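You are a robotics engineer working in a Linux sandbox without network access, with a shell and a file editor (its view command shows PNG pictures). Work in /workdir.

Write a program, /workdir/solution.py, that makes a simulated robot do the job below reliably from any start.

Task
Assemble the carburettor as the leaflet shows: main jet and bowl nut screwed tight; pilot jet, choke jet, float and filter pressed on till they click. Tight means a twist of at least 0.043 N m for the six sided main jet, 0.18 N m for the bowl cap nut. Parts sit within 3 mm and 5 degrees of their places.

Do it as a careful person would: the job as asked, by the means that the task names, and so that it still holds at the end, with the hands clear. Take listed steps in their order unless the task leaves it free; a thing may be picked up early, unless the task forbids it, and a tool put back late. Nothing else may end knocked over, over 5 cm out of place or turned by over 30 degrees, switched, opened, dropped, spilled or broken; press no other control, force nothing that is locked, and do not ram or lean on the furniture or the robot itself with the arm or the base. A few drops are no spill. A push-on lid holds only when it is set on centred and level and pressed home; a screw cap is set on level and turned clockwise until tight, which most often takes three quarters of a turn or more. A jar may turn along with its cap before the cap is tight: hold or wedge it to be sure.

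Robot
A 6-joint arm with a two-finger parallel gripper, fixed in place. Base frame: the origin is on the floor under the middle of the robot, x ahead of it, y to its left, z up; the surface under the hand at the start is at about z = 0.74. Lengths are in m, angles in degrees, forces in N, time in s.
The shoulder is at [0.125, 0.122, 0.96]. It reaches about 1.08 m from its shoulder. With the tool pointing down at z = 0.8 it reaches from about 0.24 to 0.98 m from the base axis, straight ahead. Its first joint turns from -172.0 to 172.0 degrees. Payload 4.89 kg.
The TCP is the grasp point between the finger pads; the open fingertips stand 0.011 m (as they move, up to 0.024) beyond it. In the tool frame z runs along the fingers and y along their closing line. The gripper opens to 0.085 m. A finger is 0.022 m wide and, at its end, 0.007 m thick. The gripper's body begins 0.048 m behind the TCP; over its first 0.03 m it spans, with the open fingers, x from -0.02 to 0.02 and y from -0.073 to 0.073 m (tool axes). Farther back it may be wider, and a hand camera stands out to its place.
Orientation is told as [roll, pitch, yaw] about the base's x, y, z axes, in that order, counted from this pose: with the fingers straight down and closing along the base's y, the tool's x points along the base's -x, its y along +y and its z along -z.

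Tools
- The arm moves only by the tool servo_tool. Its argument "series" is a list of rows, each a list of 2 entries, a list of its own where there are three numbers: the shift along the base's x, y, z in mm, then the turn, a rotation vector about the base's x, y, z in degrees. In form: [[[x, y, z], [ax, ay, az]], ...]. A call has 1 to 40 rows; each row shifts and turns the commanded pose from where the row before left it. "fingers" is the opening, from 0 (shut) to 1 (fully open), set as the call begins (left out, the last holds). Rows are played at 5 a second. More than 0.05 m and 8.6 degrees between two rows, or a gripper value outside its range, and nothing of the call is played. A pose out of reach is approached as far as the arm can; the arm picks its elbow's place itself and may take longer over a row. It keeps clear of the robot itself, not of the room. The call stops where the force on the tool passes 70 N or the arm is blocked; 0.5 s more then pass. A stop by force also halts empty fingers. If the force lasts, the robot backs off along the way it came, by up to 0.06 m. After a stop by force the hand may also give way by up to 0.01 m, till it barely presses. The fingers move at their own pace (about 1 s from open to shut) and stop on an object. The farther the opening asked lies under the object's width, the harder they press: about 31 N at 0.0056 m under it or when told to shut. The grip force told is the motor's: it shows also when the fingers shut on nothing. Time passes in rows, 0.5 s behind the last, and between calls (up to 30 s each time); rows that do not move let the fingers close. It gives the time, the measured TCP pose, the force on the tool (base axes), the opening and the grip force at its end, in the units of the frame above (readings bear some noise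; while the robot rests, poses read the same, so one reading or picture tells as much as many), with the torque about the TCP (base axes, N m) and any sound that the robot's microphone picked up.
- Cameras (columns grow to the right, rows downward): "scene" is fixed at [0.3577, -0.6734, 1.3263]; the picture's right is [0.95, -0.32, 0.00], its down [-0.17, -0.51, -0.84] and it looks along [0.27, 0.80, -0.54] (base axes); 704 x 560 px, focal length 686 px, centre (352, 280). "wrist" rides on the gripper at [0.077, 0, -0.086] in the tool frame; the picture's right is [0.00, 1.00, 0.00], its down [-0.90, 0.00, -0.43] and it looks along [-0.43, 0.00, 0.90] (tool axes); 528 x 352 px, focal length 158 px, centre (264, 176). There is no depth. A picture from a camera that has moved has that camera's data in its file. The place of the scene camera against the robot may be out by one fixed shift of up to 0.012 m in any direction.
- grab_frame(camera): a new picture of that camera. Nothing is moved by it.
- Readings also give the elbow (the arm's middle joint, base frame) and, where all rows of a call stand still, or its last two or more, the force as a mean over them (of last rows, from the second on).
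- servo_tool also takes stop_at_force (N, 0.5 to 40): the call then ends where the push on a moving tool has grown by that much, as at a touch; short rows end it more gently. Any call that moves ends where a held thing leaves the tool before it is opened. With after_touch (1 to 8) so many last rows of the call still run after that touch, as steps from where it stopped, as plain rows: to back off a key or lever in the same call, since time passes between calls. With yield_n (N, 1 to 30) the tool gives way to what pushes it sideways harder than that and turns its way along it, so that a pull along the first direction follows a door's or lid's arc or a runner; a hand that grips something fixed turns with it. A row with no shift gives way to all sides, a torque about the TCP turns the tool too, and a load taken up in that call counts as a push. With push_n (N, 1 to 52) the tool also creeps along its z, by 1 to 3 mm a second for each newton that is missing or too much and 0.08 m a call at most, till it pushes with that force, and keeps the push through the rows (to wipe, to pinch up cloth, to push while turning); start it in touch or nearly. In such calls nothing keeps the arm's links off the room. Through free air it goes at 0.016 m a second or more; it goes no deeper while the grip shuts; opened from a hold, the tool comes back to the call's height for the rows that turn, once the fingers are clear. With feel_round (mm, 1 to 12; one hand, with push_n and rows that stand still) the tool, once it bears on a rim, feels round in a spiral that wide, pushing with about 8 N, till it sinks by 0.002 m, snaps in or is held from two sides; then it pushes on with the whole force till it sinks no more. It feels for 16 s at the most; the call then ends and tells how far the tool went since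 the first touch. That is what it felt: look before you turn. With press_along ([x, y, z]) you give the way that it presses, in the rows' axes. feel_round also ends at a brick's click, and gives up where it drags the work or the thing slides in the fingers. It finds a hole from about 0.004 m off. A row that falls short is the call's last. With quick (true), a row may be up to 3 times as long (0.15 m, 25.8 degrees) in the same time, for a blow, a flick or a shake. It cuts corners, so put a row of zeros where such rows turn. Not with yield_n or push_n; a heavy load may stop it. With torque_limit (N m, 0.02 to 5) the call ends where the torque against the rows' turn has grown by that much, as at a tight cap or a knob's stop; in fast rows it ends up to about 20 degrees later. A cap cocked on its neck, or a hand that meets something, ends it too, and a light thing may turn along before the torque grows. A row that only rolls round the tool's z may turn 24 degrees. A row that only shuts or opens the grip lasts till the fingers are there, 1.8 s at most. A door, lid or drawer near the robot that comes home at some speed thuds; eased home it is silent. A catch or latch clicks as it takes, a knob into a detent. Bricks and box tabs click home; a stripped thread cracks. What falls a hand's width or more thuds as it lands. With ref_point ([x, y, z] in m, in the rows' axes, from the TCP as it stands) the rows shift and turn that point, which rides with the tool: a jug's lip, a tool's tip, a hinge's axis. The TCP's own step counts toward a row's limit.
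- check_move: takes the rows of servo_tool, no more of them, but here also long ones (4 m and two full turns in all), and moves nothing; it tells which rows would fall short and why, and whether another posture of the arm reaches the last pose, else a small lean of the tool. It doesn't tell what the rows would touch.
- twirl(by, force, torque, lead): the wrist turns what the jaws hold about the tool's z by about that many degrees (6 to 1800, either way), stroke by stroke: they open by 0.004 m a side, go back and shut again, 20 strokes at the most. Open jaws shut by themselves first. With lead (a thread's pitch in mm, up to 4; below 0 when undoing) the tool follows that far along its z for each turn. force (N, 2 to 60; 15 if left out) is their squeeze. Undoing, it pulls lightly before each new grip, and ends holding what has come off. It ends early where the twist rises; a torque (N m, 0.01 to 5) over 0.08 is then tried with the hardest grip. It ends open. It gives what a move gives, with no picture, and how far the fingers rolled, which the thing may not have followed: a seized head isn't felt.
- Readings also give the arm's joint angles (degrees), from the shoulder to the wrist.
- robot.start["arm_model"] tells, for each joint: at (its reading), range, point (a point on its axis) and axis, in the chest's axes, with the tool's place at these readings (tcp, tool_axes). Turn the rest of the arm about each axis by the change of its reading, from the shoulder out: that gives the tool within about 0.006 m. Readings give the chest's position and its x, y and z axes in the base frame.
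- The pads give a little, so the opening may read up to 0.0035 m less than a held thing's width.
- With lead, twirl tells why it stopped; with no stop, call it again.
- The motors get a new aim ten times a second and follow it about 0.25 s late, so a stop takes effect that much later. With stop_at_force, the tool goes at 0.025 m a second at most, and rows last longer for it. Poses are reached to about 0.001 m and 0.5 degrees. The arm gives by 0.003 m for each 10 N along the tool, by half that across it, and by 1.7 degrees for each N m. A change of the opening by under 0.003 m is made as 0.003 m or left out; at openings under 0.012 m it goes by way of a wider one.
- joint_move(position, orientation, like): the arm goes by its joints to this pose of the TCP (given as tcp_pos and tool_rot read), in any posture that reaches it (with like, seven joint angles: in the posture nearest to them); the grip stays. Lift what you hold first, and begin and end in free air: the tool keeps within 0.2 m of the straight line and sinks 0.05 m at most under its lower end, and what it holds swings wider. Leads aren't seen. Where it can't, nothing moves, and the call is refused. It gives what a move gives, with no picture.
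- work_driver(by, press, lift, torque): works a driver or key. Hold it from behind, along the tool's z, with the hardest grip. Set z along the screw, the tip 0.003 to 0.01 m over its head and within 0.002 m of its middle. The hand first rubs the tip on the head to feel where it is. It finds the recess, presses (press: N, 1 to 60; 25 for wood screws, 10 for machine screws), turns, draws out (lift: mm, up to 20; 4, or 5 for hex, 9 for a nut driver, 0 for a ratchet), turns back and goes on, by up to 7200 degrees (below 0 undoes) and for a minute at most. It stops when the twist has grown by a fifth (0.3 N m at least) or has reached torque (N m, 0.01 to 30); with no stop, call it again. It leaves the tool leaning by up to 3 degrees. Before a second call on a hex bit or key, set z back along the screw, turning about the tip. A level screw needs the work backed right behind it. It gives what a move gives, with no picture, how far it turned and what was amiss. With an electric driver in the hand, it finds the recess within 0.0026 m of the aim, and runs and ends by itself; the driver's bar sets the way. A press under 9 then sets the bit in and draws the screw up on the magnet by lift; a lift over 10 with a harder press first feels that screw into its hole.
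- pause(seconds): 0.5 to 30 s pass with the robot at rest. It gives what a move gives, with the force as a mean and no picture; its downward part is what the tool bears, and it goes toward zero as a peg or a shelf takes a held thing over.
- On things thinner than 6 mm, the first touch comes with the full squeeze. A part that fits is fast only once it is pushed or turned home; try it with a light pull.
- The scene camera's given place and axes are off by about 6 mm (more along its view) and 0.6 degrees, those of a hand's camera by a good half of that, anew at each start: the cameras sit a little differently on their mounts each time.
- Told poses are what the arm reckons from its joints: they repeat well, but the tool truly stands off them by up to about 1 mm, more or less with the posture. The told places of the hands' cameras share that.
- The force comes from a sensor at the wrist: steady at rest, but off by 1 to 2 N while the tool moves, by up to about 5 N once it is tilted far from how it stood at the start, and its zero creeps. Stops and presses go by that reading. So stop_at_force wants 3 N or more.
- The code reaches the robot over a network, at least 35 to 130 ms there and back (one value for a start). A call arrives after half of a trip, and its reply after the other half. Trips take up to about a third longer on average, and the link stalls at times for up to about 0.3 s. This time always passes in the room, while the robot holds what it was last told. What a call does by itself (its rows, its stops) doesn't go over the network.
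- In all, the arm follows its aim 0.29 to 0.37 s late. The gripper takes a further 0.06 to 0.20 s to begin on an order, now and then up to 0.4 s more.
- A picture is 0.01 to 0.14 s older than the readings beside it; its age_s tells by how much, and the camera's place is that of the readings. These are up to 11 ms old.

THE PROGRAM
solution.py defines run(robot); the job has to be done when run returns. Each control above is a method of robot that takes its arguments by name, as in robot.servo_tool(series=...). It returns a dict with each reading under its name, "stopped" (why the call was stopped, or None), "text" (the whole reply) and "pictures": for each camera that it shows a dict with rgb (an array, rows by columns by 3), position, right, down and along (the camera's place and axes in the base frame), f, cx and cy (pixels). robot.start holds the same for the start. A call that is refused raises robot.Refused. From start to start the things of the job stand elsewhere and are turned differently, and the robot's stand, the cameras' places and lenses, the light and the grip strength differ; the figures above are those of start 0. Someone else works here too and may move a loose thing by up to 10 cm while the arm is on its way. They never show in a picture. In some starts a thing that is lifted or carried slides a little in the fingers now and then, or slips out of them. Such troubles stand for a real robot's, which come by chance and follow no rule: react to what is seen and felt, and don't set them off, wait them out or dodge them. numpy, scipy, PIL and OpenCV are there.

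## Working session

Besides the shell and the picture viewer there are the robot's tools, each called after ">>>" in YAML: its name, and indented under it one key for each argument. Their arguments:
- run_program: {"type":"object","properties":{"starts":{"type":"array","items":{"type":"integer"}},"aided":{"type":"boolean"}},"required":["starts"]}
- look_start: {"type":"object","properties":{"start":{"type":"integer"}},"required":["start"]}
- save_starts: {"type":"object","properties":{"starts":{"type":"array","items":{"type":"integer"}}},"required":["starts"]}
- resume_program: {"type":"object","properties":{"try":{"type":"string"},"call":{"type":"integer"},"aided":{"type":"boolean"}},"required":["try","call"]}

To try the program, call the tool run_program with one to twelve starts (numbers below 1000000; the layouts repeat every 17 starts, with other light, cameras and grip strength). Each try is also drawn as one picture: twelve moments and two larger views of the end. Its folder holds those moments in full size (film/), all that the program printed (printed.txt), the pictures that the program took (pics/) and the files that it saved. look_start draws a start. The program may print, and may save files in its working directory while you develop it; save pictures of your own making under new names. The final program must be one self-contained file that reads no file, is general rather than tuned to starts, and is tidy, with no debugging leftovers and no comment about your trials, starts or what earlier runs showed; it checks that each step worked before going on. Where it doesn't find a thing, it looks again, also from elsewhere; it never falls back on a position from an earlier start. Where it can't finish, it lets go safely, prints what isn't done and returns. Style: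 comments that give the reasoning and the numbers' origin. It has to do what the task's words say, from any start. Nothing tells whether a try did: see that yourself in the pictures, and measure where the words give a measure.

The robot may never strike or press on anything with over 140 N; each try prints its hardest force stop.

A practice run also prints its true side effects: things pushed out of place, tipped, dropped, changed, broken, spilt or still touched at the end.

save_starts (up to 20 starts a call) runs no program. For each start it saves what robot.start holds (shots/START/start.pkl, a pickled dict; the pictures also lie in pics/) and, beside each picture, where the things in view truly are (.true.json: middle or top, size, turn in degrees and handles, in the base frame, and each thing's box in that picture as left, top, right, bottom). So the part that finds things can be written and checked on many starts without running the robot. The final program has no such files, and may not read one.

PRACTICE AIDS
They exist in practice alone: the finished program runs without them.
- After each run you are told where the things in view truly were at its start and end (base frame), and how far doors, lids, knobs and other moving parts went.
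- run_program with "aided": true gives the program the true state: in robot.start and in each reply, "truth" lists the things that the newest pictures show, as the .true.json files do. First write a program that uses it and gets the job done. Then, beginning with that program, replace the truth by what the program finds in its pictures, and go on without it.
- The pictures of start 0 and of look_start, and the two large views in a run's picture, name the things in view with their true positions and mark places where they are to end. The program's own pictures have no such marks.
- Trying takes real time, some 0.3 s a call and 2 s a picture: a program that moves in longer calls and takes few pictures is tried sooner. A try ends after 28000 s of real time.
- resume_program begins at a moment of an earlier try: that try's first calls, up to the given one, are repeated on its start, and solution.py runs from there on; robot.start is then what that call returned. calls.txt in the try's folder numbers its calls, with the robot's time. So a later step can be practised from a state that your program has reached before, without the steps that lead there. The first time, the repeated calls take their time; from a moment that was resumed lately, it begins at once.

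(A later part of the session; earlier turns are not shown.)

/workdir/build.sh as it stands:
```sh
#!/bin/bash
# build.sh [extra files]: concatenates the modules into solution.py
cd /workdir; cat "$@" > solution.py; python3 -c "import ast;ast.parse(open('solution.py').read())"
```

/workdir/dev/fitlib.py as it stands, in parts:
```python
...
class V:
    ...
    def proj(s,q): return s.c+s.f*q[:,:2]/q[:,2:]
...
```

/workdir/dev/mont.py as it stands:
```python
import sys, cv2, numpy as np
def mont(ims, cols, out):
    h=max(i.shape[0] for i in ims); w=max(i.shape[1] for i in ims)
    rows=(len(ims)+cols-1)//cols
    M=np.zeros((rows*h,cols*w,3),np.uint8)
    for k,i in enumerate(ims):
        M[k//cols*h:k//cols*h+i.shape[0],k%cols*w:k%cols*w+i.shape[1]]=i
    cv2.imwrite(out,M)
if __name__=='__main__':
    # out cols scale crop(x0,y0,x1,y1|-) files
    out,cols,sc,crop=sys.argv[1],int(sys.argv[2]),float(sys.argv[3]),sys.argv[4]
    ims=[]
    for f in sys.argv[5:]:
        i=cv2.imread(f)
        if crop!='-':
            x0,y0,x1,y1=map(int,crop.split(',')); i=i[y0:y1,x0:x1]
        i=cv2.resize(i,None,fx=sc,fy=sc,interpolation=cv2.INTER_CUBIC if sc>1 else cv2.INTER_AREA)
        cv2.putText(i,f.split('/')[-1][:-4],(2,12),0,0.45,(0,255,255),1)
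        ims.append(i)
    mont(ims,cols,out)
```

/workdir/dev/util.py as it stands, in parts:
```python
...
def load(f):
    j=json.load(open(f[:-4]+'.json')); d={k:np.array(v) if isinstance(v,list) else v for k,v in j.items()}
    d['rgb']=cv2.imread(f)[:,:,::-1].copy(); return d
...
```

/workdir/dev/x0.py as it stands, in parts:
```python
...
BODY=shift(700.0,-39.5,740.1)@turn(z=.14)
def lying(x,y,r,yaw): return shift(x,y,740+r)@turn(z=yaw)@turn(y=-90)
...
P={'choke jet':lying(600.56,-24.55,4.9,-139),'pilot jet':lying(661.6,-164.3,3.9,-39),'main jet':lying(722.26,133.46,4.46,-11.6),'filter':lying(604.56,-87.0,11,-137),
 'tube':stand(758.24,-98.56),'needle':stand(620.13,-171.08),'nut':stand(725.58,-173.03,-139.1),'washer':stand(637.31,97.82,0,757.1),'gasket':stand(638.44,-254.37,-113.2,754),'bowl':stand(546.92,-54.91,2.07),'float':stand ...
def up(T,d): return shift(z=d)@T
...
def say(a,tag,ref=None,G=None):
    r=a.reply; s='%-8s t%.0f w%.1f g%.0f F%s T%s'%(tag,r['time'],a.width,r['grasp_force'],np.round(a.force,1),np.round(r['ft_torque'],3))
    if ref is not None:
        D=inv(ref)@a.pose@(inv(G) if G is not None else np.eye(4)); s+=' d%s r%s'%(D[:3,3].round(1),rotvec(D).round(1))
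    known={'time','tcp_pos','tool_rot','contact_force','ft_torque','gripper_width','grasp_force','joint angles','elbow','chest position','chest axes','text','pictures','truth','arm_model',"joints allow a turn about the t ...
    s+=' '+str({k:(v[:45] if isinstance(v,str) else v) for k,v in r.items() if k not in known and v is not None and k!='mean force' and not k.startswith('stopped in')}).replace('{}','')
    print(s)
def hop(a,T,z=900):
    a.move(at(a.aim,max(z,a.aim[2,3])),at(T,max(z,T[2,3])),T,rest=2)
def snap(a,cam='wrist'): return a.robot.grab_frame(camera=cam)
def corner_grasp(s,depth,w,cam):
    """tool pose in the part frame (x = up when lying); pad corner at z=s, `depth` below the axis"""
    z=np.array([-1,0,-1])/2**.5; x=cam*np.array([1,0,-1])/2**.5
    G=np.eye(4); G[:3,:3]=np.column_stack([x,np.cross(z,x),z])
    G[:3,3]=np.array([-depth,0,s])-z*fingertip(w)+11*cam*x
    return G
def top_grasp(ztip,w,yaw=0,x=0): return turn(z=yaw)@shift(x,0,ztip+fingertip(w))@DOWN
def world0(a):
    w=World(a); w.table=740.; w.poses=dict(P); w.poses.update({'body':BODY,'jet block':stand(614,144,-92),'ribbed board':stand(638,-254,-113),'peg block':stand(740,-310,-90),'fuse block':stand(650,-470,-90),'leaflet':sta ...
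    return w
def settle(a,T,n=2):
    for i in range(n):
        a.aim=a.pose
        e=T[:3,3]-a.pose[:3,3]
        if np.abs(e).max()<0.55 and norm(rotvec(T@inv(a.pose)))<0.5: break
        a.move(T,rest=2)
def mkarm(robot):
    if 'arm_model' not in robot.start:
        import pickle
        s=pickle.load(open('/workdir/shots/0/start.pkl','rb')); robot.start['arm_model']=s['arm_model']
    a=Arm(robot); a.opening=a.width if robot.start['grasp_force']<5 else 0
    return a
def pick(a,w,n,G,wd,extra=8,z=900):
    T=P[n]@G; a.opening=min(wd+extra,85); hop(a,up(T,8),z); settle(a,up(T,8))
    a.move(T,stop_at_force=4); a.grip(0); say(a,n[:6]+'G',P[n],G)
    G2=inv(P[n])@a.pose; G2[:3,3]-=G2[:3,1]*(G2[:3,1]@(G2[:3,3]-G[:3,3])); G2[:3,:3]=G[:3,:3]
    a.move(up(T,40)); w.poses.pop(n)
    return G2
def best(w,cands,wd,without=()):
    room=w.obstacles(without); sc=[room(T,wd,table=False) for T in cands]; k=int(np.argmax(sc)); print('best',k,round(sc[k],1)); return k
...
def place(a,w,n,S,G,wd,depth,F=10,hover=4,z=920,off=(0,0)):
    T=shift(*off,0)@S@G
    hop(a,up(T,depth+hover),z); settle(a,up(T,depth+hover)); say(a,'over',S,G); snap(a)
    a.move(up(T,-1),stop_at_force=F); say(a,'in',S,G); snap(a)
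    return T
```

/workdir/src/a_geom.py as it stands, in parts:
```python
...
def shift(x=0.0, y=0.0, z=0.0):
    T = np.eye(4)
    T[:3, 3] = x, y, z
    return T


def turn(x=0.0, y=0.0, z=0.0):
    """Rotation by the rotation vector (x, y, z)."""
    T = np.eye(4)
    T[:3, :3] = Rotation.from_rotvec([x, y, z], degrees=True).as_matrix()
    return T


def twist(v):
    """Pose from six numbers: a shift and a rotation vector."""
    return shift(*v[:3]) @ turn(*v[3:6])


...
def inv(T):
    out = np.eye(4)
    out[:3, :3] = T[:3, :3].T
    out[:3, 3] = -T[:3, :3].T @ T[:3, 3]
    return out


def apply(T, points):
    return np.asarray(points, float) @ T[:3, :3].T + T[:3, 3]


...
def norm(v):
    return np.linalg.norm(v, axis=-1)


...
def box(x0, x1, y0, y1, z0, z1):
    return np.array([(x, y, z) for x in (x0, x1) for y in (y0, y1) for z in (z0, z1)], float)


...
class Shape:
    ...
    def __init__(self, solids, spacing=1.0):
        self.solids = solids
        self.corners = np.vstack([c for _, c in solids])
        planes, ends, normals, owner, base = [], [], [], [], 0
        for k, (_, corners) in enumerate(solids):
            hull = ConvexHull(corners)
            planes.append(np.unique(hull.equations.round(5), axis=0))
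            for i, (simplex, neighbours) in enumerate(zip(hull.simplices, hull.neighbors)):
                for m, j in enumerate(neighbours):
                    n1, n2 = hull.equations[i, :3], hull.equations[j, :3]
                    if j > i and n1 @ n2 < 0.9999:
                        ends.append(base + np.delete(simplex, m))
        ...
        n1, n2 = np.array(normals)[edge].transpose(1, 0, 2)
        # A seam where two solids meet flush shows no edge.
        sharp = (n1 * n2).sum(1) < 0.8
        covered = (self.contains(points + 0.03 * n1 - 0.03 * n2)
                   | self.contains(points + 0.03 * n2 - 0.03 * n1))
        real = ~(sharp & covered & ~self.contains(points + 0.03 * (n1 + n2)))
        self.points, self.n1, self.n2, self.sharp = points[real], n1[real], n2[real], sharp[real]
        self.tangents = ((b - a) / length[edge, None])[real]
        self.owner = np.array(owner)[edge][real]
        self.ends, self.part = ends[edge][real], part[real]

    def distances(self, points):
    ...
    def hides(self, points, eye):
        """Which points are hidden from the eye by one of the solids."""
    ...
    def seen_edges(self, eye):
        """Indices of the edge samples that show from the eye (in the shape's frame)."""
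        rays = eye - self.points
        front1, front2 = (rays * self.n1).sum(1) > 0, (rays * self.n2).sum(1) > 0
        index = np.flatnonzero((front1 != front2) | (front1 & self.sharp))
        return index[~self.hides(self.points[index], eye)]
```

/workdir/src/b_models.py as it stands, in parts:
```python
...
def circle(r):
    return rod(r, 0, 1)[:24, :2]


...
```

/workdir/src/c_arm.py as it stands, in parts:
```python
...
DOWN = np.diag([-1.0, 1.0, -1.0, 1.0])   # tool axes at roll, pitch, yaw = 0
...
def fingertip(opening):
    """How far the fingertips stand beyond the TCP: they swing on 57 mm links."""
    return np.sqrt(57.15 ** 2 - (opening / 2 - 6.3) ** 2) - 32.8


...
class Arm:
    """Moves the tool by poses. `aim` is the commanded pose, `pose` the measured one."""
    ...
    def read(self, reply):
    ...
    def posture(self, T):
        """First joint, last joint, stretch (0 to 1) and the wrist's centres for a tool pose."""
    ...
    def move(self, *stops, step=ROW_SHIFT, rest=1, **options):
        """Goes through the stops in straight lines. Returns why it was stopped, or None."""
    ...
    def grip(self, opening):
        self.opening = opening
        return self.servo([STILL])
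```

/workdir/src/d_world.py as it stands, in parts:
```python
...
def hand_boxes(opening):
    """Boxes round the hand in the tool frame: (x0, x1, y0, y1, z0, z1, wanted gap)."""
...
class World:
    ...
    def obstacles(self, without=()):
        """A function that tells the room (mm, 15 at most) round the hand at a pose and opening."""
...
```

View /workdir/v/a.png

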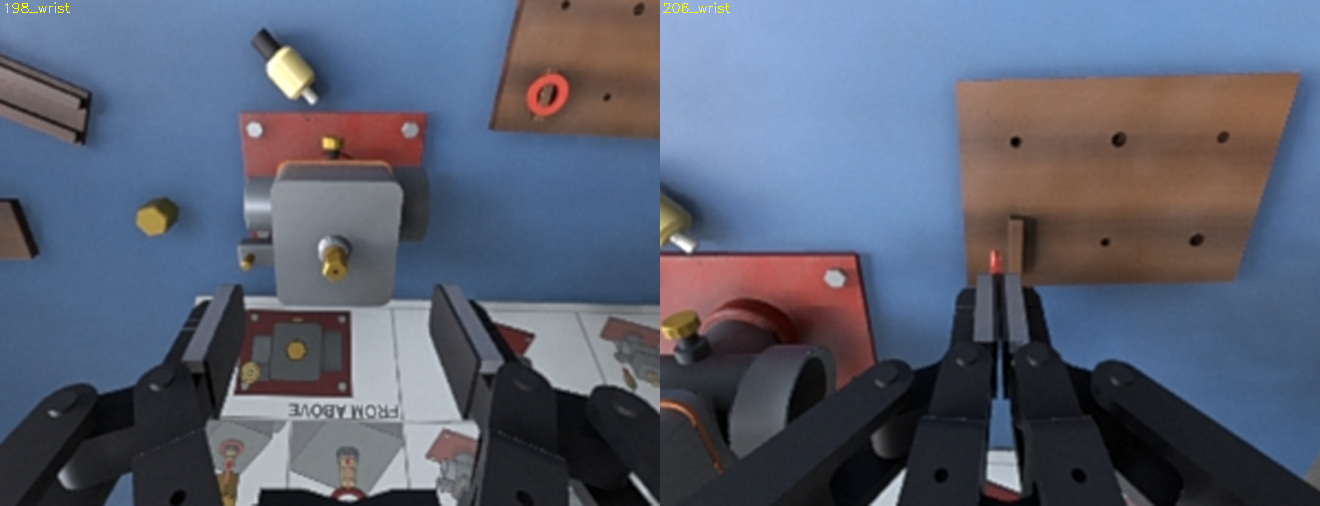

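```bash
cd /workdir
sed -i 's/def pick(a,w,n,G,wd,extra=8,z=900):/def pick(a,w,n,G,wd,extra=8,z=900,sq=0):/; s/a.move(T,stop_at_force=4); a.grip(0); say(a,n/a.move(T,stop_at_force=4); a.grip(sq); say(a,n/' dev/x0.py
cat > dev/x1.py <<'E'
def run(robot):
    a=mkarm(robot); w=world0(a)
    for n,S,c,wd,dep in (('washer',shift(0,0,115.5),[top_grasp(-3,24,y) for y in (0,)],24,22),('nut',shift(0,0,114.5),[top_grasp(6,22,y) for y in range(0,360,60)],22,20)):
        S=BODY@S; room=w.obstacles([n])
        G=pick(a,w,n,c[best(w,[P[n]@g for g in c],wd+10,[n])],wd,10,sq=21 if n=='washer' else 0); snap(a)
        if a.width<wd-3: print('lost',n); return
        if abs(a.posture(S@G)[1])>120: S=S@turn(z=180)
        T=place(a,w,n,S,G,wd,dep,F=6,z=950)
        if n=='nut': break
        a.grip(wd+8); say(a,'open'); a.move(up(T,60)); snap(a); w.poses[n]=S
    for i in range(2):
        r=a.read(robot.twirl(by=1080,force=25,torque=0.25,lead=1.0)); say(a,'twirl',S,G); snap(a)
        if r['stopped']: break
E
./build.sh src/[a-d]_*.py dev/x0.py dev/x1.py
```

```text
(no output)
```

>>> resume_program:
  try: "023_start0"
  call: 159

```text
start 0: the program ran to its end; ended at 529 s after 28 calls; force stops 0; side effects: none; picture: runs/024_start0/film.png
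truly, at the start (base frame, m): float needle middle [0.62, -0.171, 0.748], turned 69.0 degrees; emulsion tube middle [0.758, -0.099, 0.756], turned -44.0 degrees; bowl gasket middle [0.638, -0.254, 0.755], turned -113.0 degrees; drilled float bowl middle [0.547, -0.055, 0.756], turned 2.0 degrees; fibre washer middle [0.637, 0.098, 0.758], turned -92.0 degrees; pilot jet middle [0.654, -0.159, 0.744], turned -40.0 degrees; choke jet middle [0.608, -0.018, 0.745], turned -142.0 degrees; six sided main jet middle [0.716, 0.134, 0.744], turned -11.0 degrees; twin float middle [0.74, 0.241, 0.749], turned 53.0 degrees; bowl cap nut middle [0.725, -0.173, 0.751], turned -139.0 degrees; fuel filter middle [0.623, -0.069, 0.751], turned -137.0 degrees; ribbed board middle [0.638, -0.254, 0.747], turned -113.0 degrees; jet block middle [0.614, 0.144, 0.748], turned -92.0 degrees; peg block middle [0.74, -0.31, 0.748], turned -90.0 degrees
truly, at the end (base frame, m): bowl gasket middle [0.7, -0.04, 0.821], turned -90.0 degrees; drilled float bowl middle [0.701, -0.039, 0.837], turned -90.0 degrees; fibre washer middle [0.7, -0.04, 0.854], turned -92.0 degrees; bowl cap nut middle [0.7, -0.04, 0.866], turned -10.0 degrees; fuel filter middle [0.623, -0.069, 0.751], turned -137.0 degrees; carburettor leaflet middle [0.904, 0.051, 0.873], turned -91.0 degrees; jet block middle [0.614, 0.144, 0.748], turned -92.0 degrees; ribbed board middle [0.638, -0.254, 0.747], turned -113.0 degrees; peg block middle [0.74, -0.31, 0.748], turned -90.0 degrees; fifteen amp fuse middle [0.707, -0.44, 0.759], turned -90.0 degrees; twenty amp fuse middle [0.707, -0.47, 0.759], turned -90.0 degrees
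best 0 3.8
washerG  t412 w24.2 g17 F[-0.2 -0.5  0.1] T[ 0.06 -0.02  0.03] d[0.1 0.9 0.2] r[ 0.   0.  -0.4] 
over     t416 w24.2 g17 F[ 0.  -0.4 -0.3] T[0.07 0.02 0.01] d[ 0.1  0.6 26.2] r[ 0.3 -0.1 -0. ] 
in       t419 w24.2 g17 F[-1.  -0.4  3. ] T[0.13 0.02 0.03] d[ 0.6  0.2 -0.3] r[-0.1  0.1 -0. ] 
open     t420 w32.0 g0 F[ 0.2 -1.3  1.3] T[ 0.1  -0.02  0.02] 
best 0 15.0
nutG     t431 w21.8 g31 F[-0.1 -1.3  0.3] T[0.15 0.   0.02] d[-0.   0.5 -0.1] r[ 0.2  0.1 -0.1] 
over     t440 w21.8 g31 F[ 0.1 -0.6 -0.8] T[0.09 0.03 0.01] d[-0.8 -0.4 24.8] r[-0.1 -0.   0.1] 
in       t442 w21.8 g31 F[ 0.7 -0.9  0.6] T[0.13 0.02 0.01] d[-0.4 -0.1  3.3] r[0.  0.  0.1] {'stopped': 'stopped in row 2: the force on the tool chang'}
twirl    t507 w34.3 g0 F[-0.1 -0.3 -0.3] T[0.04 0.   0.  ] d[-0.4 -0.3  0.5] r[  -0.4   -0.6 -169.5] {'fingers rolled': 1070.0, 'strokes': 7}
twirl    t529 w34.3 g0 F[ 0.3 -0.7 -0.3] T[0.09 0.05 0.01] d[-0.8 -0.1  0.8] r[-0.2  0.2 -9.4] {'stopped': 'the twist at the wrist rose to the torque ask', 'fingers rolled': 8.0, 'strokes': 2}
```

```bash
cd /workdir
tail -1 runs/024_start0/calls.txt; cat > dev/x1.py <<'E'
def run(robot):
    a=mkarm(robot); w=world0(a); a.move(up(a.pose,50))
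    for k in ('pilot jet','choke jet','tube','main jet','needle','float','gasket','washer'): w.poses.pop(k)
    w.poses['bowl']=BODY@shift(0,0,81.5)@turn(z=-90); w.poses['nut']=BODY@shift(0,0,114.5)
    n='filter'; c=[P[n]@shift(-6+fingertip(22),0,28)@turn(y=90)@turn(z=y)@DOWN for y in (0,180)]
    k=best(w,c,32,[n]); G=inv(P[n])@c[k]; G=pick(a,w,n,G,22,z=950)
    if a.width<10: return
    P[n]=lying(590,-110,11,-50); w.poses[n]=P[n]; T=P[n]@G; print(a.posture(T)[1])
    hop(a,up(T,5),920); a.move(up(T,-2),stop_at_force=3); say(a,'lay',P[n],G); a.grip(32); a.move(up(T,30)); snap(a)
    c=[corner_grasp(29,9.5,22,s) for s in (1,-1)]; k=best(w,[P[n]@g for g in c],32,[n])
    G=pick(a,w,n,c[k],22,z=820)
    c=[BODY@shift(26.1,-50.5,73)@turn(z=z) for z in range(150,330,15)]; S=c[best(w,[s@G for s in c],30)]; T=S@G
    hop(a,up(T,16),950); settle(a,up(T,16)); say(a,'over',S,G); snap(a)
    a.move(up(T,-2),stop_at_force=5,step=2); say(a,'in',S,G); snap(a)
    a.move(up(T,-10),stop_at_force=20,step=1); say(a,'in',S,G); snap(a)
    if not a.reply.get('heard'): a.move(up(T,-14),stop_at_force=32,step=1); say(a,'in',S,G); snap(a)
    a.grip(30); a.move(up(T,50)); snap(a)
E
./build.sh src/[a-d]_*.py dev/x0.py dev/x1.py
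```

```text
187 529.3 s grab_frame
```

>>> resume_program:
  try: "024_start0"
  call: 187

```text
start 0: the program ran to its end; ended at 492 s after 27 calls; force stops 0; side effects: none; picture: runs/025_start0/film.png
truly, at the start (base frame, m): float needle middle [0.62, -0.171, 0.748], turned 69.0 degrees; emulsion tube middle [0.758, -0.099, 0.756], turned -44.0 degrees; bowl gasket middle [0.638, -0.254, 0.755], turned -113.0 degrees; drilled float bowl middle [0.547, -0.055, 0.756], turned 2.0 degrees; fibre washer middle [0.637, 0.098, 0.758], turned -92.0 degrees; pilot jet middle [0.654, -0.159, 0.744], turned -40.0 degrees; choke jet middle [0.608, -0.018, 0.745], turned -142.0 degrees; six sided main jet middle [0.716, 0.134, 0.744], turned -11.0 degrees; twin float middle [0.74, 0.241, 0.749], turned 53.0 degrees; bowl cap nut middle [0.725, -0.173, 0.751], turned -139.0 degrees; fuel filter middle [0.623, -0.069, 0.751], turned -137.0 degrees; ribbed board middle [0.638, -0.254, 0.747], turned -113.0 degrees; jet block middle [0.614, 0.144, 0.748], turned -92.0 degrees; peg block middle [0.74, -0.31, 0.748], turned -90.0 degrees
truly, at the end (base frame, m): emulsion tube middle [0.7, -0.039, 0.849], turned 85.0 degrees; bowl gasket middle [0.7, -0.04, 0.821], turned -90.0 degrees; drilled float bowl middle [0.701, -0.039, 0.837], turned -90.0 degrees; fibre washer middle [0.701, -0.04, 0.854], turned -92.0 degrees; six sided main jet middle [0.7, -0.04, 0.867], turned -110.0 degrees; bowl cap nut middle [0.764, -0.113, 0.751], turned -127.0 degrees; fuel filter middle [0.726, -0.09, 0.84], turned -86.0 degrees; ribbed board middle [0.638, -0.254, 0.747], turned -113.0 degrees; carburettor leaflet middle [0.904, 0.051, 0.873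], turned -91.0 degrees; peg block middle [0.74, -0.31, 0.748], turned -90.0 degrees; jet block middle [0.614, 0.144, 0.748], turned -92.0 degrees
best 0 -10.9
filterG  t454 w21.8 g31 F[ 0.  -0.8 -0.2] T[0.13 0.   0.02] d[ 0.9 -0.6 -0.3] r[ 0.1 -0.1 -0. ] 
25.221873037018803
lay      t461 w21.8 g31 F[-0.2 -0.9  0.2] T[ 0.12 -0.03  0.02] d[ 0.  -0.2  0.2] r[-0.2 -0.3 -0.1] {'stopped': 'stopped in row 2: the force on the tool chang'}
best 0 15.0
filterG  t476 w21.5 g31 F[-0.6 -0.6 -0.5] T[-0.01 -0.09  0.17] d[ 0.6 -0.4 -0.1] r[-0.1 -0.   0.1] 
best 9 12.7
over     t484 w21.5 g30 F[ 0.8 -1.1 -0.6] T[0.23 0.11 0.04] d[-0.1 -0.2 16.1] r[-0.1 -0.3  0. ] 
in       t487 w21.5 g31 F[ 1.6 -1.   0.6] T[0.18 0.19 0.1 ] d[-0.2  0.   2.3] r[ 0.1  0.1 -0.1] {'stopped': 'stopped in row 11: the force on the tool chan'}
in       t490 w21.5 g31 F[ 1.3 -0.3  1. ] T[0.07 0.18 0.05] d[-0.7 -0.1  1.1] r[ 0.1  0.4 -0. ] {'stopped': 'stopped in row 12: the force on the tool chan', 'heard': 'snap'}
```

```bash
cd /workdir
python3 dev/mont.py v/a.png 4 0.66 - $(for i in 1 2 3 4 5 6 7 8 9 10 11 12 13 14 15 16; do echo shots/$i/pics/000_wrist.png; done)
```

```text
(no output)
```

View /workdir/v/a.png

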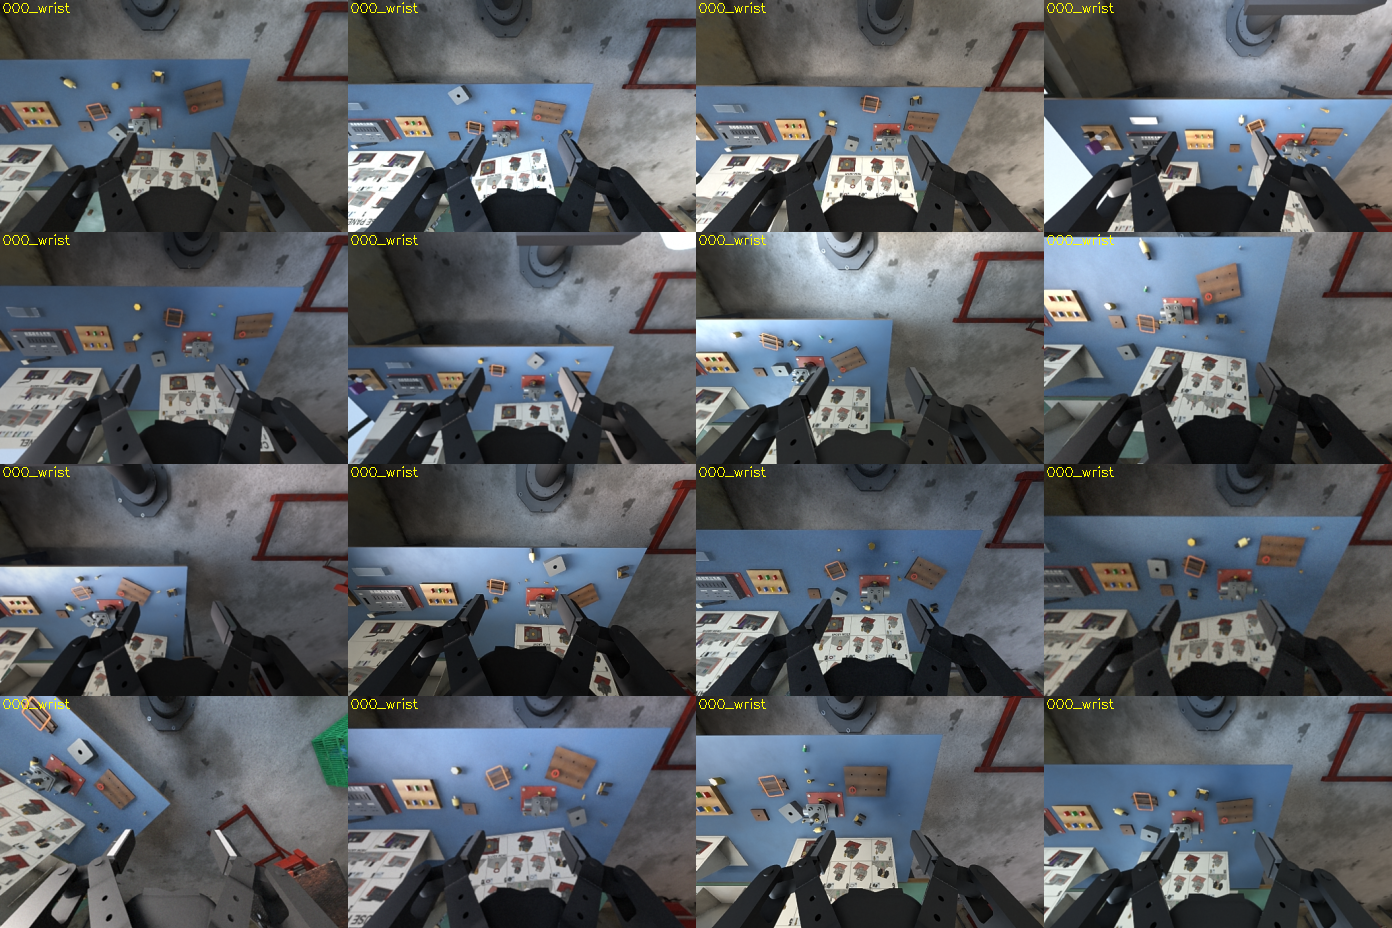

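```bash
cd /workdir/dev && cat > c1.py <<'E'
from fitlib import *
import glob
import matplotlib
E
python3 -c "import matplotlib" 2>&1; cat > c1.py <<'E'
from fitlib import *
import glob
np.set_printoptions(linewidth=200,precision=2,suppress=True)
def col(v,P):
    uv=v.proj(apply(inv(v.T),P)).round().astype(int); ok=(uv>=0).all(1)&(uv<v.rgb.shape[1::-1]).all(1)
    if not ok.any(): return None
    return np.median(v.rgb[uv[ok,1],uv[ok,0]].astype(float),0)
def ft(c): return '   --   --  --' if c is None else '%5.2f%5.2f%4d'%((c[0]-c[2])/c.sum(),(2*c[1]-c[0]-c[2])/c.sum()/2,c.mean())
print('        table         bowl          nut           wood          filter        float')
for cam in ('scene','wrist'):
  for i in range(17):
    f=f'../shots/{i}/pics/000_{cam}.png'; v=V(f); th={t['name']:t for t in json.load(open(f[:-4]+'.true.json'))['things']}
    o=[]
    g=np.mgrid[-1:1.1:.5,-1:1.1:.5].reshape(2,-1).T
    C=np.array([t['centre'] for n,t in th.items() if 'fuse' not in n and 'leaf' not in n])*1000
    o.append(col(v,np.c_[np.repeat(C[:,:2],25,0)+np.tile(g*50,(len(C),1)),np.full(25*len(C),740)]))
    for n,r,z in (('drilled float bowl',18,765),('bowl cap nut',4,752),('jet block',25,750),('fuel filter',3,751),('twin float',14,752)):
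        o.append(col(v,np.c_[np.array(th[n]['centre'][:2])*1000+g*r,np.full(25,z)]) if n in th else None)
    print(cam[0],'%2d'%i,'|'.join(ft(c) for c in o))
E
python3 c1.py
```

```text
Traceback (most recent call last):
  File "<string>", line 1, in <module>
    import matplotlib
ModuleNotFoundError: No module named 'matplotlib'
        table         bowl          nut           wood          filter        float
s  0 -0.14-0.02 104| 0.00 0.00 136| 0.16 0.08  53| 0.19-0.01  95|-0.02-0.03  48|-0.09-0.05  42
s  1 -0.20-0.01  72|-0.06 0.01  92|-0.24 0.00  63| 0.10 0.00  48|-0.05 0.01  27|-0.17 0.02  47
s  2 -0.17-0.02 107|-0.03 0.01 132| 0.29 0.07 117| 0.12-0.01  84| 0.02 0.02  76|-0.02 0.03  81
s  3 -0.14 0.00  99|-0.03 0.01 133| 0.24 0.09  47| 0.09-0.01  81| 0.16 0.05 147|-0.06-0.01  47
s  4 -0.07-0.02 128|-0.02 0.00 167|-0.14-0.00  81|   --   --  --|-0.05 0.02  71|-0.06 0.01  69
s  5 -0.14-0.00  86|-0.03 0.01 106| 0.13 0.03  47|   --   --  --| 0.13 0.04  95|-0.17-0.00  84
s  6 -0.13-0.03 113| 0.00-0.01 149| 0.24 0.06 109|   --   --  --| 0.05 0.03  94|-0.11 0.03  58
s  7 -0.14 0.00 129|-0.04 0.01 155|-0.08 0.04 115| 0.15-0.00  84| 0.04 0.02  79|-0.11 0.03 107
s  8 -0.11-0.02  99|-0.03 0.01  99| 0.32 0.06 121| 0.20-0.02  85| 0.06 0.03 235| 0.03 0.01  42
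s  9 -0.14-0.02 128|-0.02 0.00 124| 0.31 0.06 150| 0.19-0.02 102| 0.12 0.06 226|-0.02-0.01  68
s 10 -0.12-0.01 123| 0.00 0.00 149| 0.28 0.06  89|   --   --  --|-0.07-0.02 136| 0.05 0.02  70
s 11 -0.16-0.02  84|-0.04 0.00 118| 0.25 0.06 103| 0.09-0.02  66| 0.16 0.05 139|-0.03 0.02  41
s 12 -0.12-0.01  92| 0.02 0.01 109| 0.26 0.05 118| 0.21-0.02  82| 0.04 0.00  54| 0.02 0.07  56
s 13 -0.14-0.02 104|-0.02 0.01 148| 0.30 0.07 122| 0.17-0.02  85| 0.15 0.05 202|-0.05 0.00  50
s 14 -0.11-0.03 124|-0.00 0.00 116| 0.28 0.06 143| 0.19-0.02 107| 0.09 0.05 233| 0.05 0.03  91
s 15 -0.15-0.01 123|-0.03 0.01 160|-0.09 0.01 126| 0.11-0.01  89|-0.14 0.01 120|-0.15 0.01 109
s 16 -0.15-0.01  86|-0.03 0.01 118| 0.29 0.07  96| 0.15 0.00  62| 0.16 0.06 179|-0.03 0.03  43
w  0 -0.16-0.03 104|-0.02-0.00 151| 0.15 0.03  68| 0.17-0.02  91| 0.11 0.04 203|-0.04 0.02  54
w  1 -0.14-0.00  98|-0.03 0.01 165| 0.27 0.07 152| 0.14-0.01  65| 0.17 0.05 157|-0.02-0.01  74
w  2 -0.17-0.01 143|-0.06 0.00 182| 0.24 0.07 179| 0.11-0.01 111|-0.04-0.00  43|-0.02 0.01  95
w  3 -0.09-0.00 121| 0.01 0.01 161| 0.30 0.07  77| 0.16-0.01  93| 0.15 0.05 209| 0.00 0.03  76
w  4 -0.08-0.02 134| 0.01-0.00 167| 0.26 0.05 103|   --   --  --| 0.03 0.01 248|-0.04-0.01  84
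w  5 -0.16-0.01  86|-0.02 0.00 106| 0.26 0.07 180|   --   --  --| 0.16 0.05 162|-0.03-0.02  53
w  6 -0.14-0.02 129|-0.02 0.00 178| 0.24 0.06 129|   --   --  --|-0.04-0.01  27|-0.02-0.00  59
w  7 -0.11-0.00 123|-0.04 0.01 202| 0.20 0.07  99| 0.10 0.00  91|-0.04 0.00 106|-0.08 0.01 113
w  8 -0.10-0.01 125|-0.03 0.00 134| 0.00 0.00 254| 0.14-0.01 121| 0.03 0.01 247|-0.01-0.01  59
w  9 -0.08-0.01 139|-0.02 0.00 150| 0.03 0.01 132| 0.13-0.02 121| 0.14 0.04 142| 0.05 0.03  86
w 10 -0.10-0.01 124| 0.00 0.00 164| 0.27 0.06 123|   --   --  --| 0.04 0.02 244| 0.05 0.01  66
w 11 -0.16-0.02  96|-0.03 0.01 125| 0.28 0.08  71| 0.11-0.01  72| 0.15 0.05 168|-0.03-0.01  41
w 12 -0.10-0.02  87| 0.00 0.01 112| 0.24 0.07 177| 0.19-0.01  75| 0.13 0.05 203| 0.00 0.01  45
w 13 -0.12-0.02 104|-0.02 0.00 186|   --   --  --| 0.15-0.02  93|-0.03 0.00  84|-0.08 0.00  54
w 14 -0.12-0.03 116|-0.02-0.01 110|-0.00 0.00 234| 0.16-0.03 102| 0.14 0.04 185|-0.01-0.00  78
w 15 -0.13-0.02 112|-0.03 0.01 162| 0.24 0.05  87| 0.11-0.01  80| 0.14 0.04 208|-0.03 0.03  65
w 16 -0.14-0.01 101|-0.06 0.01 162| 0.24 0.08 143| 0.10-0.00  69| 0.14 0.05 129|-0.07 0.02  66
```

```bash
cd /workdir && cat > src/e_vision.py <<'E'


# ---------------------------------------------------------------------------
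# Pictures.
# ---------------------------------------------------------------------------

def ramp(x, a, b):
    return np.clip((x - a) / (b - a), 0, 1)


def colour_maps(rgb):
    """For each colour name, how much each pixel looks like it (0 to 1).

    Hues are taken as ratios, so that shadows don't count. Grey, black and white are
    told from the blue bench by its own colour nearby, which lamps wash out in places.
    """
    r, g, b = cv2.GaussianBlur(rgb.astype(np.float32), (0, 0), 0.6).transpose(2, 0, 1)
    total = r + g + b + 20
    warm, green = (r - b) / total, (g - (r + b) / 2) / total
    bench = (ramp(warm, -0.055, -0.085) * ramp(np.abs(green), 0.05, 0.035) * ramp(total, 80, 140))

    def on_bench(values):
        sums = np.dstack([values * bench, bench])
        small = cv2.resize(sums, None, fx=0.25, fy=0.25, interpolation=cv2.INTER_AREA)
        small = cv2.GaussianBlur(small, (0, 0), 2.5) + 0.02 * small.mean((0, 1)) + 1e-6
        return cv2.resize(small[..., 0] / small[..., 1], rgb.shape[1::-1])

    other = ramp(warm / np.minimum(on_bench(warm), -0.07), 0.75, 0.45)
    light = total / on_bench(total)
    hue = np.degrees(np.arctan2(green + 0.003, warm + 0.04))
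    plain = ramp(np.hypot(warm + 0.02, 1.5 * green), 0.11, 0.07)
    yellow = ramp(warm, -0.01, 0.06) * ramp(hue, 2, 7) * ramp(hue, 65, 45)
    brown = ramp(warm, 0.0, 0.06) * ramp(hue, -17, -12) * ramp(hue, 7, 2)
    glare = ramp(np.minimum(r, b), 215, 245)
    return {'bench': 1 - other,
            'red': ramp(warm, 0.02, 0.1) * ramp(hue, -11, -16),
            'orange': ramp(warm, 0.03, 0.13) * ramp(hue, -20, -14) * ramp(hue, 8, 3) * ramp(light, 0.7, 1.0),
            'wood': brown * ramp(light, 1.4, 1.1),
            'pine': ramp(warm, 0.05, 0.12) * ramp(hue, -6, -1) * ramp(light, 0.8, 1.1),
            'brass': np.maximum(yellow, 0.7 * glare),
            'cream': np.maximum(yellow * ramp(light, 0.5, 0.9), glare),
            'green': ramp(green, 0.03, 0.08) * ramp(hue, 45, 65),
            'grey': other * plain * ramp(light, 0.25, 0.45),
            'steel': np.maximum(other * plain, ramp(light, 1.2, 1.5) * plain),
            'white': other * plain * ramp(light, 0.8, 1.1),
            'black': np.maximum(other * plain * ramp(light, 1.0, 0.7), ramp(light, 0.45, 0.3)),
            'any': other}


def fill(canvas, pixels, value):
    hull = cv2.convexHull(np.round(np.clip(pixels, -1e4, 1e4) * 16).astype(np.int32))
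    cv2.fillConvexPoly(canvas, hull, value, shift=4)


class Camera:
    """What is learnt of a camera: how it truly sits against its told place."""

    def __init__(self):
        self.correction = np.eye(4)


class View:
    """One picture. `hand` is (tool pose, opening) for the wrist camera, whose view the fingers cut."""

    def __init__(self, picture, camera, hand=None):
        self.camera, self.hand = camera, hand
        self.told = shift(*np.array(picture['position']) * 1000)
        axes = np.column_stack([picture['right'], picture['down'], picture['along']])
        self.told[:3, :3] = Rotation.from_matrix(axes).as_matrix()
        self.f, self.centre = picture['f'], np.array([picture['cx'], picture['cy']]) - 0.5
        self.rgb = np.asarray(picture['rgb'])
        self.size = np.array(self.rgb.shape[1::-1])
        self.colours = {name: (m * 255).astype(np.uint8) for name, m in colour_maps(self.rgb).items()}
        self.open = np.ones(self.rgb.shape[:2], np.uint8)
        if hand:
            tool, opening = hand
            for limits in hand_boxes(opening)[:8]:
                corners = apply(inv(self.pose) @ tool, box(*limits[:6]))
                corners[:, 2] = np.maximum(corners[:, 2], 5)
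                fill(self.open, self.pixels(corners), 0)

    @property
    def pose(self):
        return self.told @ self.camera.correction

    @property
    def eye(self):
        return self.pose[:3, 3]

    def pixels(self, local):
        return self.centre + self.f * local[..., :2] / local[..., 2:]

    def on_plane(self, pixels, z):
        """The points at height z that show at these pixels."""
        rays = np.c_[(pixels - self.centre) / self.f, np.ones(len(pixels))] @ self.pose[:3, :3].T
        return self.eye + rays * (z - self.eye[2]) / np.minimum(rays[:, 2:], -1e-3)

    def lookup(self, image, points):
        """The image's values where the points show; 0 outside the picture and behind the fingers."""
        local = apply(inv(self.pose), points)
        uv = self.pixels(local).round()
        inside = (local[:, 2] > 20) & (uv >= 0).all(1) & (uv < self.size).all(1)
        u, v = (uv * inside[:, None]).astype(int).T
        return image[v, u] * inside * self.open[v, u]

    def grain(self, point):
        """Millimetres a pixel at this point."""
        ray = point - self.eye
        return (ray @ self.pose[:3, 2]) ** 1.5 / norm(ray) ** 0.5 / self.f

    def sees(self, point):
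        return bool(self.lookup(self.open, point[None])[0])


def hidden(points, eye, others):
    """Which points are hidden from the eye by one of the other things, [(shape, pose), ...]."""
    out = np.zeros(len(points), bool)
    middle = points.mean(0)
    reach = norm(points - middle).max()
    for shape, pose in others:
        centre = apply(pose, shape.middle)
        along = np.clip((centre - middle) @ (eye - middle) / norm(eye - middle) ** 2, 0, 1)
        if norm(middle + along * (eye - middle) - centre) < reach + shape.radius:
            out |= shape.hides(apply(inv(pose), points), apply(inv(pose), eye))
    return out


class Patch:
    """The piece of a picture round a thing, redrawn as if the camera looked straight at it."""

    HALF = 30   # pixels; the thing's radius takes 22 of them

    def __init__(self, view, shape, pose, slide=0.0, others=()):
        self.shape, self.eye = shape, view.eye
        self.middle = apply(pose, shape.middle)
        ahead = (self.middle - self.eye) / norm(self.middle - self.eye)
        right = np.cross(view.pose[:3, 1], ahead)
        right /= norm(right)
        self.axes = np.column_stack([right, np.cross(ahead, right), ahead])
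        scale = (shape.radius + 1) / 22
        self.f = norm(self.middle - self.eye) / scale
        self.slide = int(slide / scale)
        half = self.HALF + self.slide
        grid = np.dstack([*np.mgrid[-half:half + 1, -half:half + 1][::-1], np.full((2 * half + 1,) * 2, self.f)])
        rays = grid @ self.axes.T
        local = rays @ view.pose[:3, :3]
        local[..., 2] = np.maximum(local[..., 2], 1e-3)
        uv = view.pixels(local).astype(np.float32)
        self.open = cv2.remap(view.open, uv, None, cv2.INTER_NEAREST).astype(np.float32)
        # Only what stands higher than the thing can hide it.
        top = apply(pose, shape.corners)[:, 2].max()
        taller = [(s, p) for s, p in others if apply(p, s.corners)[:, 2].max() > top + 1]
        if taller and top < self.eye[2] - 20:
            few = cv2.resize(rays, (24, 24)).reshape(-1, 3)
            points = self.eye + few * (top - self.eye[2]) / np.minimum(few[:, 2:], -0.05 * self.f)
            shown = ~hidden(points, self.eye, taller).reshape(24, 24)
            self.open *= cv2.resize(shown.astype(np.float32), self.open.shape) > 0.8
        self.colours = sorted({colour for colour, _ in shape.solids})
        self.maps = [(cv2.remap(view.colours[c], uv, None, cv2.INTER_LINEAR) / np.float32(255) - 0.5) * self.open
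                     for c in self.colours]
        # The rim that has to be of another colour lies just outside the picture's blur.
        blur = view.grain(self.middle) / scale
        self.inner, self.outer = (cv2.getStructuringElement(cv2.MORPH_ELLIPSE, (2 * int(r) + 1,) * 2)
                                  for r in (min(0.7 * blur + 0.5, 4), min(max(2 * blur + 1.5, 3), 7)))

    def match(self, pose):
        """Slides the thing's outline over the patch.

        Returns the best fit (1 = right colours inside and none of them round it), the share
        of the thing that shows, and the pose moved to there.
        """
        labels = np.zeros((2 * self.HALF + 1,) * 2, np.uint8)
        T = inv(pose)
        eye = apply(T, self.eye)
        local = (apply(pose, self.shape.corners) - self.eye) @ self.axes
        uv = self.HALF + self.f * local[:, :2] / np.maximum(local[:, 2:], 1)
        for k in self.shape.back_to_front(eye):
            fill(labels, uv[self.shape.spans[k]], 1 + self.colours.index(self.shape.solids[k][0]))
        body = (labels > 0).astype(np.uint8)
        outside = 1 - cv2.dilate(body, self.inner)
        score, weights = 0.0, 0.0
        for k, colour_map in enumerate(self.maps):
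            inside = (labels == k + 1).astype(np.uint8)
            rim = cv2.dilate(inside, self.outer) * outside
            weight = np.sqrt(inside.sum())
            if weight:
                mask = inside / inside.sum() - rim / rim.sum() if rim.any() else 2 * inside / inside.sum()
                score = score + weight * cv2.matchTemplate(colour_map, mask.astype(np.float32), cv2.TM_CCORR)
                weights += weight
        if not weights:
            return 0.0, 0.0, pose
        v, u = np.unravel_index(score.argmax(), score.shape)
        around = cv2.dilate(body, self.outer)
        shown = (self.open[v:v + len(body), u:u + len(body)] * around).sum() / around.sum()
        ray = self.axes @ (u - self.slide, v - self.slide, self.f)
        moved = self.eye + ray * (self.middle[2] - self.eye[2]) / min(ray[2], -1e-3) - self.middle
        return score[v, u] / weights / max(shown, 0.5), shown, shift(*moved * (self.slide > 0)) @ pose


def likeness(views, shape, pose, others=()):
    """How well the pictures show the thing at this pose; near and whole views count most."""
    middle = apply(pose, shape.middle)
    total = weights = 0.0
    for view in views:
        if view.lookup(view.open, apply(pose, shape.corners)).any():
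            score, shown, _ = Patch(view, shape, pose, others=others).match(pose)
            weight = max(shown - 0.3, 0) / view.grain(middle) ** 2
            total, weights = total + weight * score, weights + weight
    return total / weights if weights > 0 else 0.0


def find_edges(rgb, pixels, normals, reach):
    """For each pixel: how far along its normal the likeliest edge lies, and its contrast."""
    image = cv2.GaussianBlur(rgb.astype(np.float32), (0, 0), 0.5)
    steps = np.arange(-reach - 1, reach + 1.01, 0.5)
    profile = 0
    for sideways in (-0.7, 0, 0.7):
        start = pixels + sideways * normals[:, ::-1] * (1, -1)
        at = (start[:, None] + steps[:, None] * normals[:, None]).astype(np.float32)
        profile = profile + cv2.remap(image, at, None, cv2.INTER_CUBIC, borderMode=cv2.BORDER_REPLICATE) / 3
    slope = norm(profile[:, 2:] - profile[:, :-2])
    a, b, c = slope[:, :-2], slope[:, 1:-1], slope[:, 2:]
    steps = steps[2:-2]
    merit = (b >= a) * (b > c) * np.sqrt(b) * np.exp(-0.5 * (steps / (0.6 * reach)) ** 2)
    best = np.arange(len(pixels)), merit.argmax(1)
    a, b, c = a[best], b[best], c[best]
    offset = steps[best[1]] + np.clip(0.25 * (a - c) / np.minimum(a - 2 * b + c, -1e-6), -0.5, 0.5)
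    return offset, b * (merit[best] > 0)


def edge_errors(view, camera_pose, shape, pose, reach, others):
    """Edge points of the thing, the picture's offsets from them (px), their weights and gradients."""
    eye = camera_pose[:3, 3]
    index = shape.seen_edges(apply(inv(pose), eye))
    points = apply(pose, shape.points[index])
    keep = view.lookup(cv2.erode(view.open, np.ones((5, 5)), borderValue=0), points) > 0
    if keep.any():
        keep[keep] = ~hidden(points[keep], eye, others)
    if keep.sum() < 6:
        return None
    index, points = index[keep], points[keep]
    local = apply(inv(camera_pose), points)
    uv = view.pixels(local)
    run = view.pixels(local + 0.1 * shape.tangents[index] @ (inv(camera_pose) @ pose)[:3, :3].T) - uv
    normals = run[:, ::-1] * (1, -1) / np.maximum(norm(run), 1e-6)[:, None]
    offset, contrast = find_edges(view.rgb, uv, normals, reach)
    # Samples that crowd into one pixel tell no more than one does.
    weight = ramp(contrast, 4, 20) * np.minimum(norm(run) * 10 * shape.spacing, 1)
    gradient = np.c_[normals, -(normals * local[:, :2]).sum(1) / local[:, 2]] * view.f / local[:, 2:]
    return points, local, offset, weight, gradient


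def refine(views, shape, pose, freedom, reaches=(3, 2, 2, 1.5, 1.5), others=(), frame=None, calibrate=False):
    """Moves the thing till its edges lie on those of the pictures (Gauss-Newton).

    `freedom` tells how far it may be off: along and about the axes of `frame` (the base's
    by default), in mm and degrees. Each view may be off by 0.3 mm, as the arm's told poses are.
    With `calibrate`, the place of the views' camera on its mount is fitted too.
    """
    axes = (np.eye(4) if frame is None else frame)[:3, :3]
    spread = np.r_[freedom, np.repeat([4.0, 0.5], 3) if calibrate else np.zeros(6),
                   np.tile(np.repeat([0.3, 0.05], 3), len(views))]
    stiffness = 1 / np.maximum(spread, 1e-4) ** 2
    moved = np.zeros(len(spread))
    for reach in reaches:
        A, b = np.diag(stiffness), -stiffness * moved
        middle = apply(pose, shape.middle)
        for k, view in enumerate(views):
            own = slice(12 + 6 * k, 18 + 6 * k)
            camera_pose = view.pose @ twist(moved[own])
            found = edge_errors(view, camera_pose, shape, pose, reach, others)
            if found is None:
                continue
            points, local, offset, weight, gradient = found
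            push = gradient @ camera_pose[:3, :3].T
            J = np.zeros((len(points), len(spread)))
            J[:, :6] = np.c_[push @ axes, np.radians(np.cross(points - middle, push)) @ axes]
            J[:, 6:12] = J[:, own] = -np.c_[gradient, np.radians(np.cross(local, gradient))]
            weight = weight / (1 + (offset / (0.2 * reach + 0.05)) ** 2) / 0.5 ** 2
            A += J.T @ (J * weight[:, None])
            b += J.T @ (offset * weight)
        step = np.linalg.solve(A, b)
        moved += step
        pose = shift(*middle + axes @ step[:3]) @ turn(*axes @ step[3:6]) @ shift(*-middle) @ pose
        if calibrate:
            views[0].camera.correction = views[0].camera.correction @ twist(step[6:12])
    return pose
E
python3 - <<'E'
s=open('/workdir/src/a_geom.py').read()
s=s.replace('''        self.solids = solids
        self.corners = np.vstack([c for _, c in solids])
''','''        self.solids, self.spacing = solids, spacing
        self.corners = np.vstack([c for _, c in solids])
        self.middle = (self.corners.min(0) + self.corners.max(0)) / 2
        self.radius = norm(self.corners - self.middle).max()
        stops = np.cumsum([len(c) for _, c in solids])
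        self.spans = [slice(stop - len(c), stop) for stop, (_, c) in zip(stops, solids)]
        self.centres = np.array([c.mean(0) for _, c in solids])
''')
s=s.replace('''        self.owner = np.array(owner)[edge][real]
        self.ends, self.part = ends[edge][real], part[real]
''','''        self.owner = np.array(owner)[edge][real]  # DEV
        self.ends, self.part = ends[edge][real], part[real]  # DEV

    def back_to_front(self, eye):
        return np.argsort(self.centres @ (eye - self.middle))
''')
open('/workdir/src/a_geom.py','w').write(s)
E
cat > dev/lib.py <<'E'
import glob,json,pickle,sys,time
for f in sorted(glob.glob('/workdir/src/[a-y]_*.py')): exec(compile(open(f).read(),f,'exec'))
np.set_printoptions(linewidth=200,precision=2,suppress=True)
sys.path.insert(0,'/workdir/dev')
from mont import mont
def pic(f):
    j=json.load(open(f[:-4]+'.json')); j['rgb']=cv2.imread(f)[:,:,::-1].copy(); return j
class FakeRobot:
    def __init__(s,i): s.start=pickle.load(open(f'/workdir/shots/{i}/start.pkl','rb'))
def truth(i):
    th={}
    for c in ('scene','wrist'):
        th.update({t['name']:t for t in json.load(open(f'/workdir/shots/{i}/pics/000_{c}.true.json'))['things']})
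    return th
def overlay(v,items,S=4,pad=10,size=None,whole=False):
    U=[]
    for sh,T in items:
        idx=sh.seen_edges(apply(inv(T),v.eye)); q=apply(inv(v.pose)@T,sh.points[idx]); U.append(v.pixels(q[q[:,2]>20]))
    uv=np.vstack(U)
    if len(uv)==0: return np.zeros((10,10,3),np.uint8)
    lo=np.clip(uv.min(0)-pad,0,None).astype(int); hi=np.minimum(uv.max(0)+pad,v.size).astype(int)
    if whole: lo=np.zeros(2,int); hi=v.size
    if (hi-lo).min()<2: return np.zeros((10,10,3),np.uint8)
    if size: S=size/max(hi-lo)
    im=cv2.resize(v.rgb[lo[1]:hi[1],lo[0]:hi[0],::-1],None,fx=S,fy=S,interpolation=cv2.INTER_CUBIC)
    for p in (uv-lo+0.5)*S-0.5:
        if np.abs(p).max()<1e4: cv2.circle(im,tuple(int(x) for x in np.round(p)),0,(0,255,0),-1)
    return im
PAL={'red':(0,0,255),'orange':(0,140,255),'wood':(30,70,110),'brass':(0,255,255),'green':(0,255,0),'grey':(150,150,150),'black':(120,0,120),'bench':(120,60,0)}
def classes(v):
    M=np.dstack([v.colours[k] for k in PAL]); im=np.array(list(PAL.values()),np.uint8)[M.argmax(2)]; im[M.max(2)<110]=0
    im[v.open==0]//=3
    return im
E
cd dev && cat > t1.py <<'E'
from lib import *
ims=[]
for i in (4,7,8,12):
    r=FakeRobot(i); a=Arm(r); t=time.time(); v=View(r.start['pictures']['wrist'],Camera(),(a.pose,85)); print(time.time()-t)
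    ims+=[v.rgb[:,:,::-1],classes(v)]
for f in ('../runs/004_start0/pics/062_wrist.png','../runs/002_start0/pics/006_wrist.png'):
    v=View(pic(f),Camera()); ims+=[v.rgb[:,:,::-1],classes(v)]
mont([cv2.resize(i,None,fx=.75,fy=.75) for i in ims],4,'../v/a.png')
E
python3 t1.py
```

```text
0.044655799865722656
0.023653030395507812
0.023110151290893555
0.02154707908630371
```

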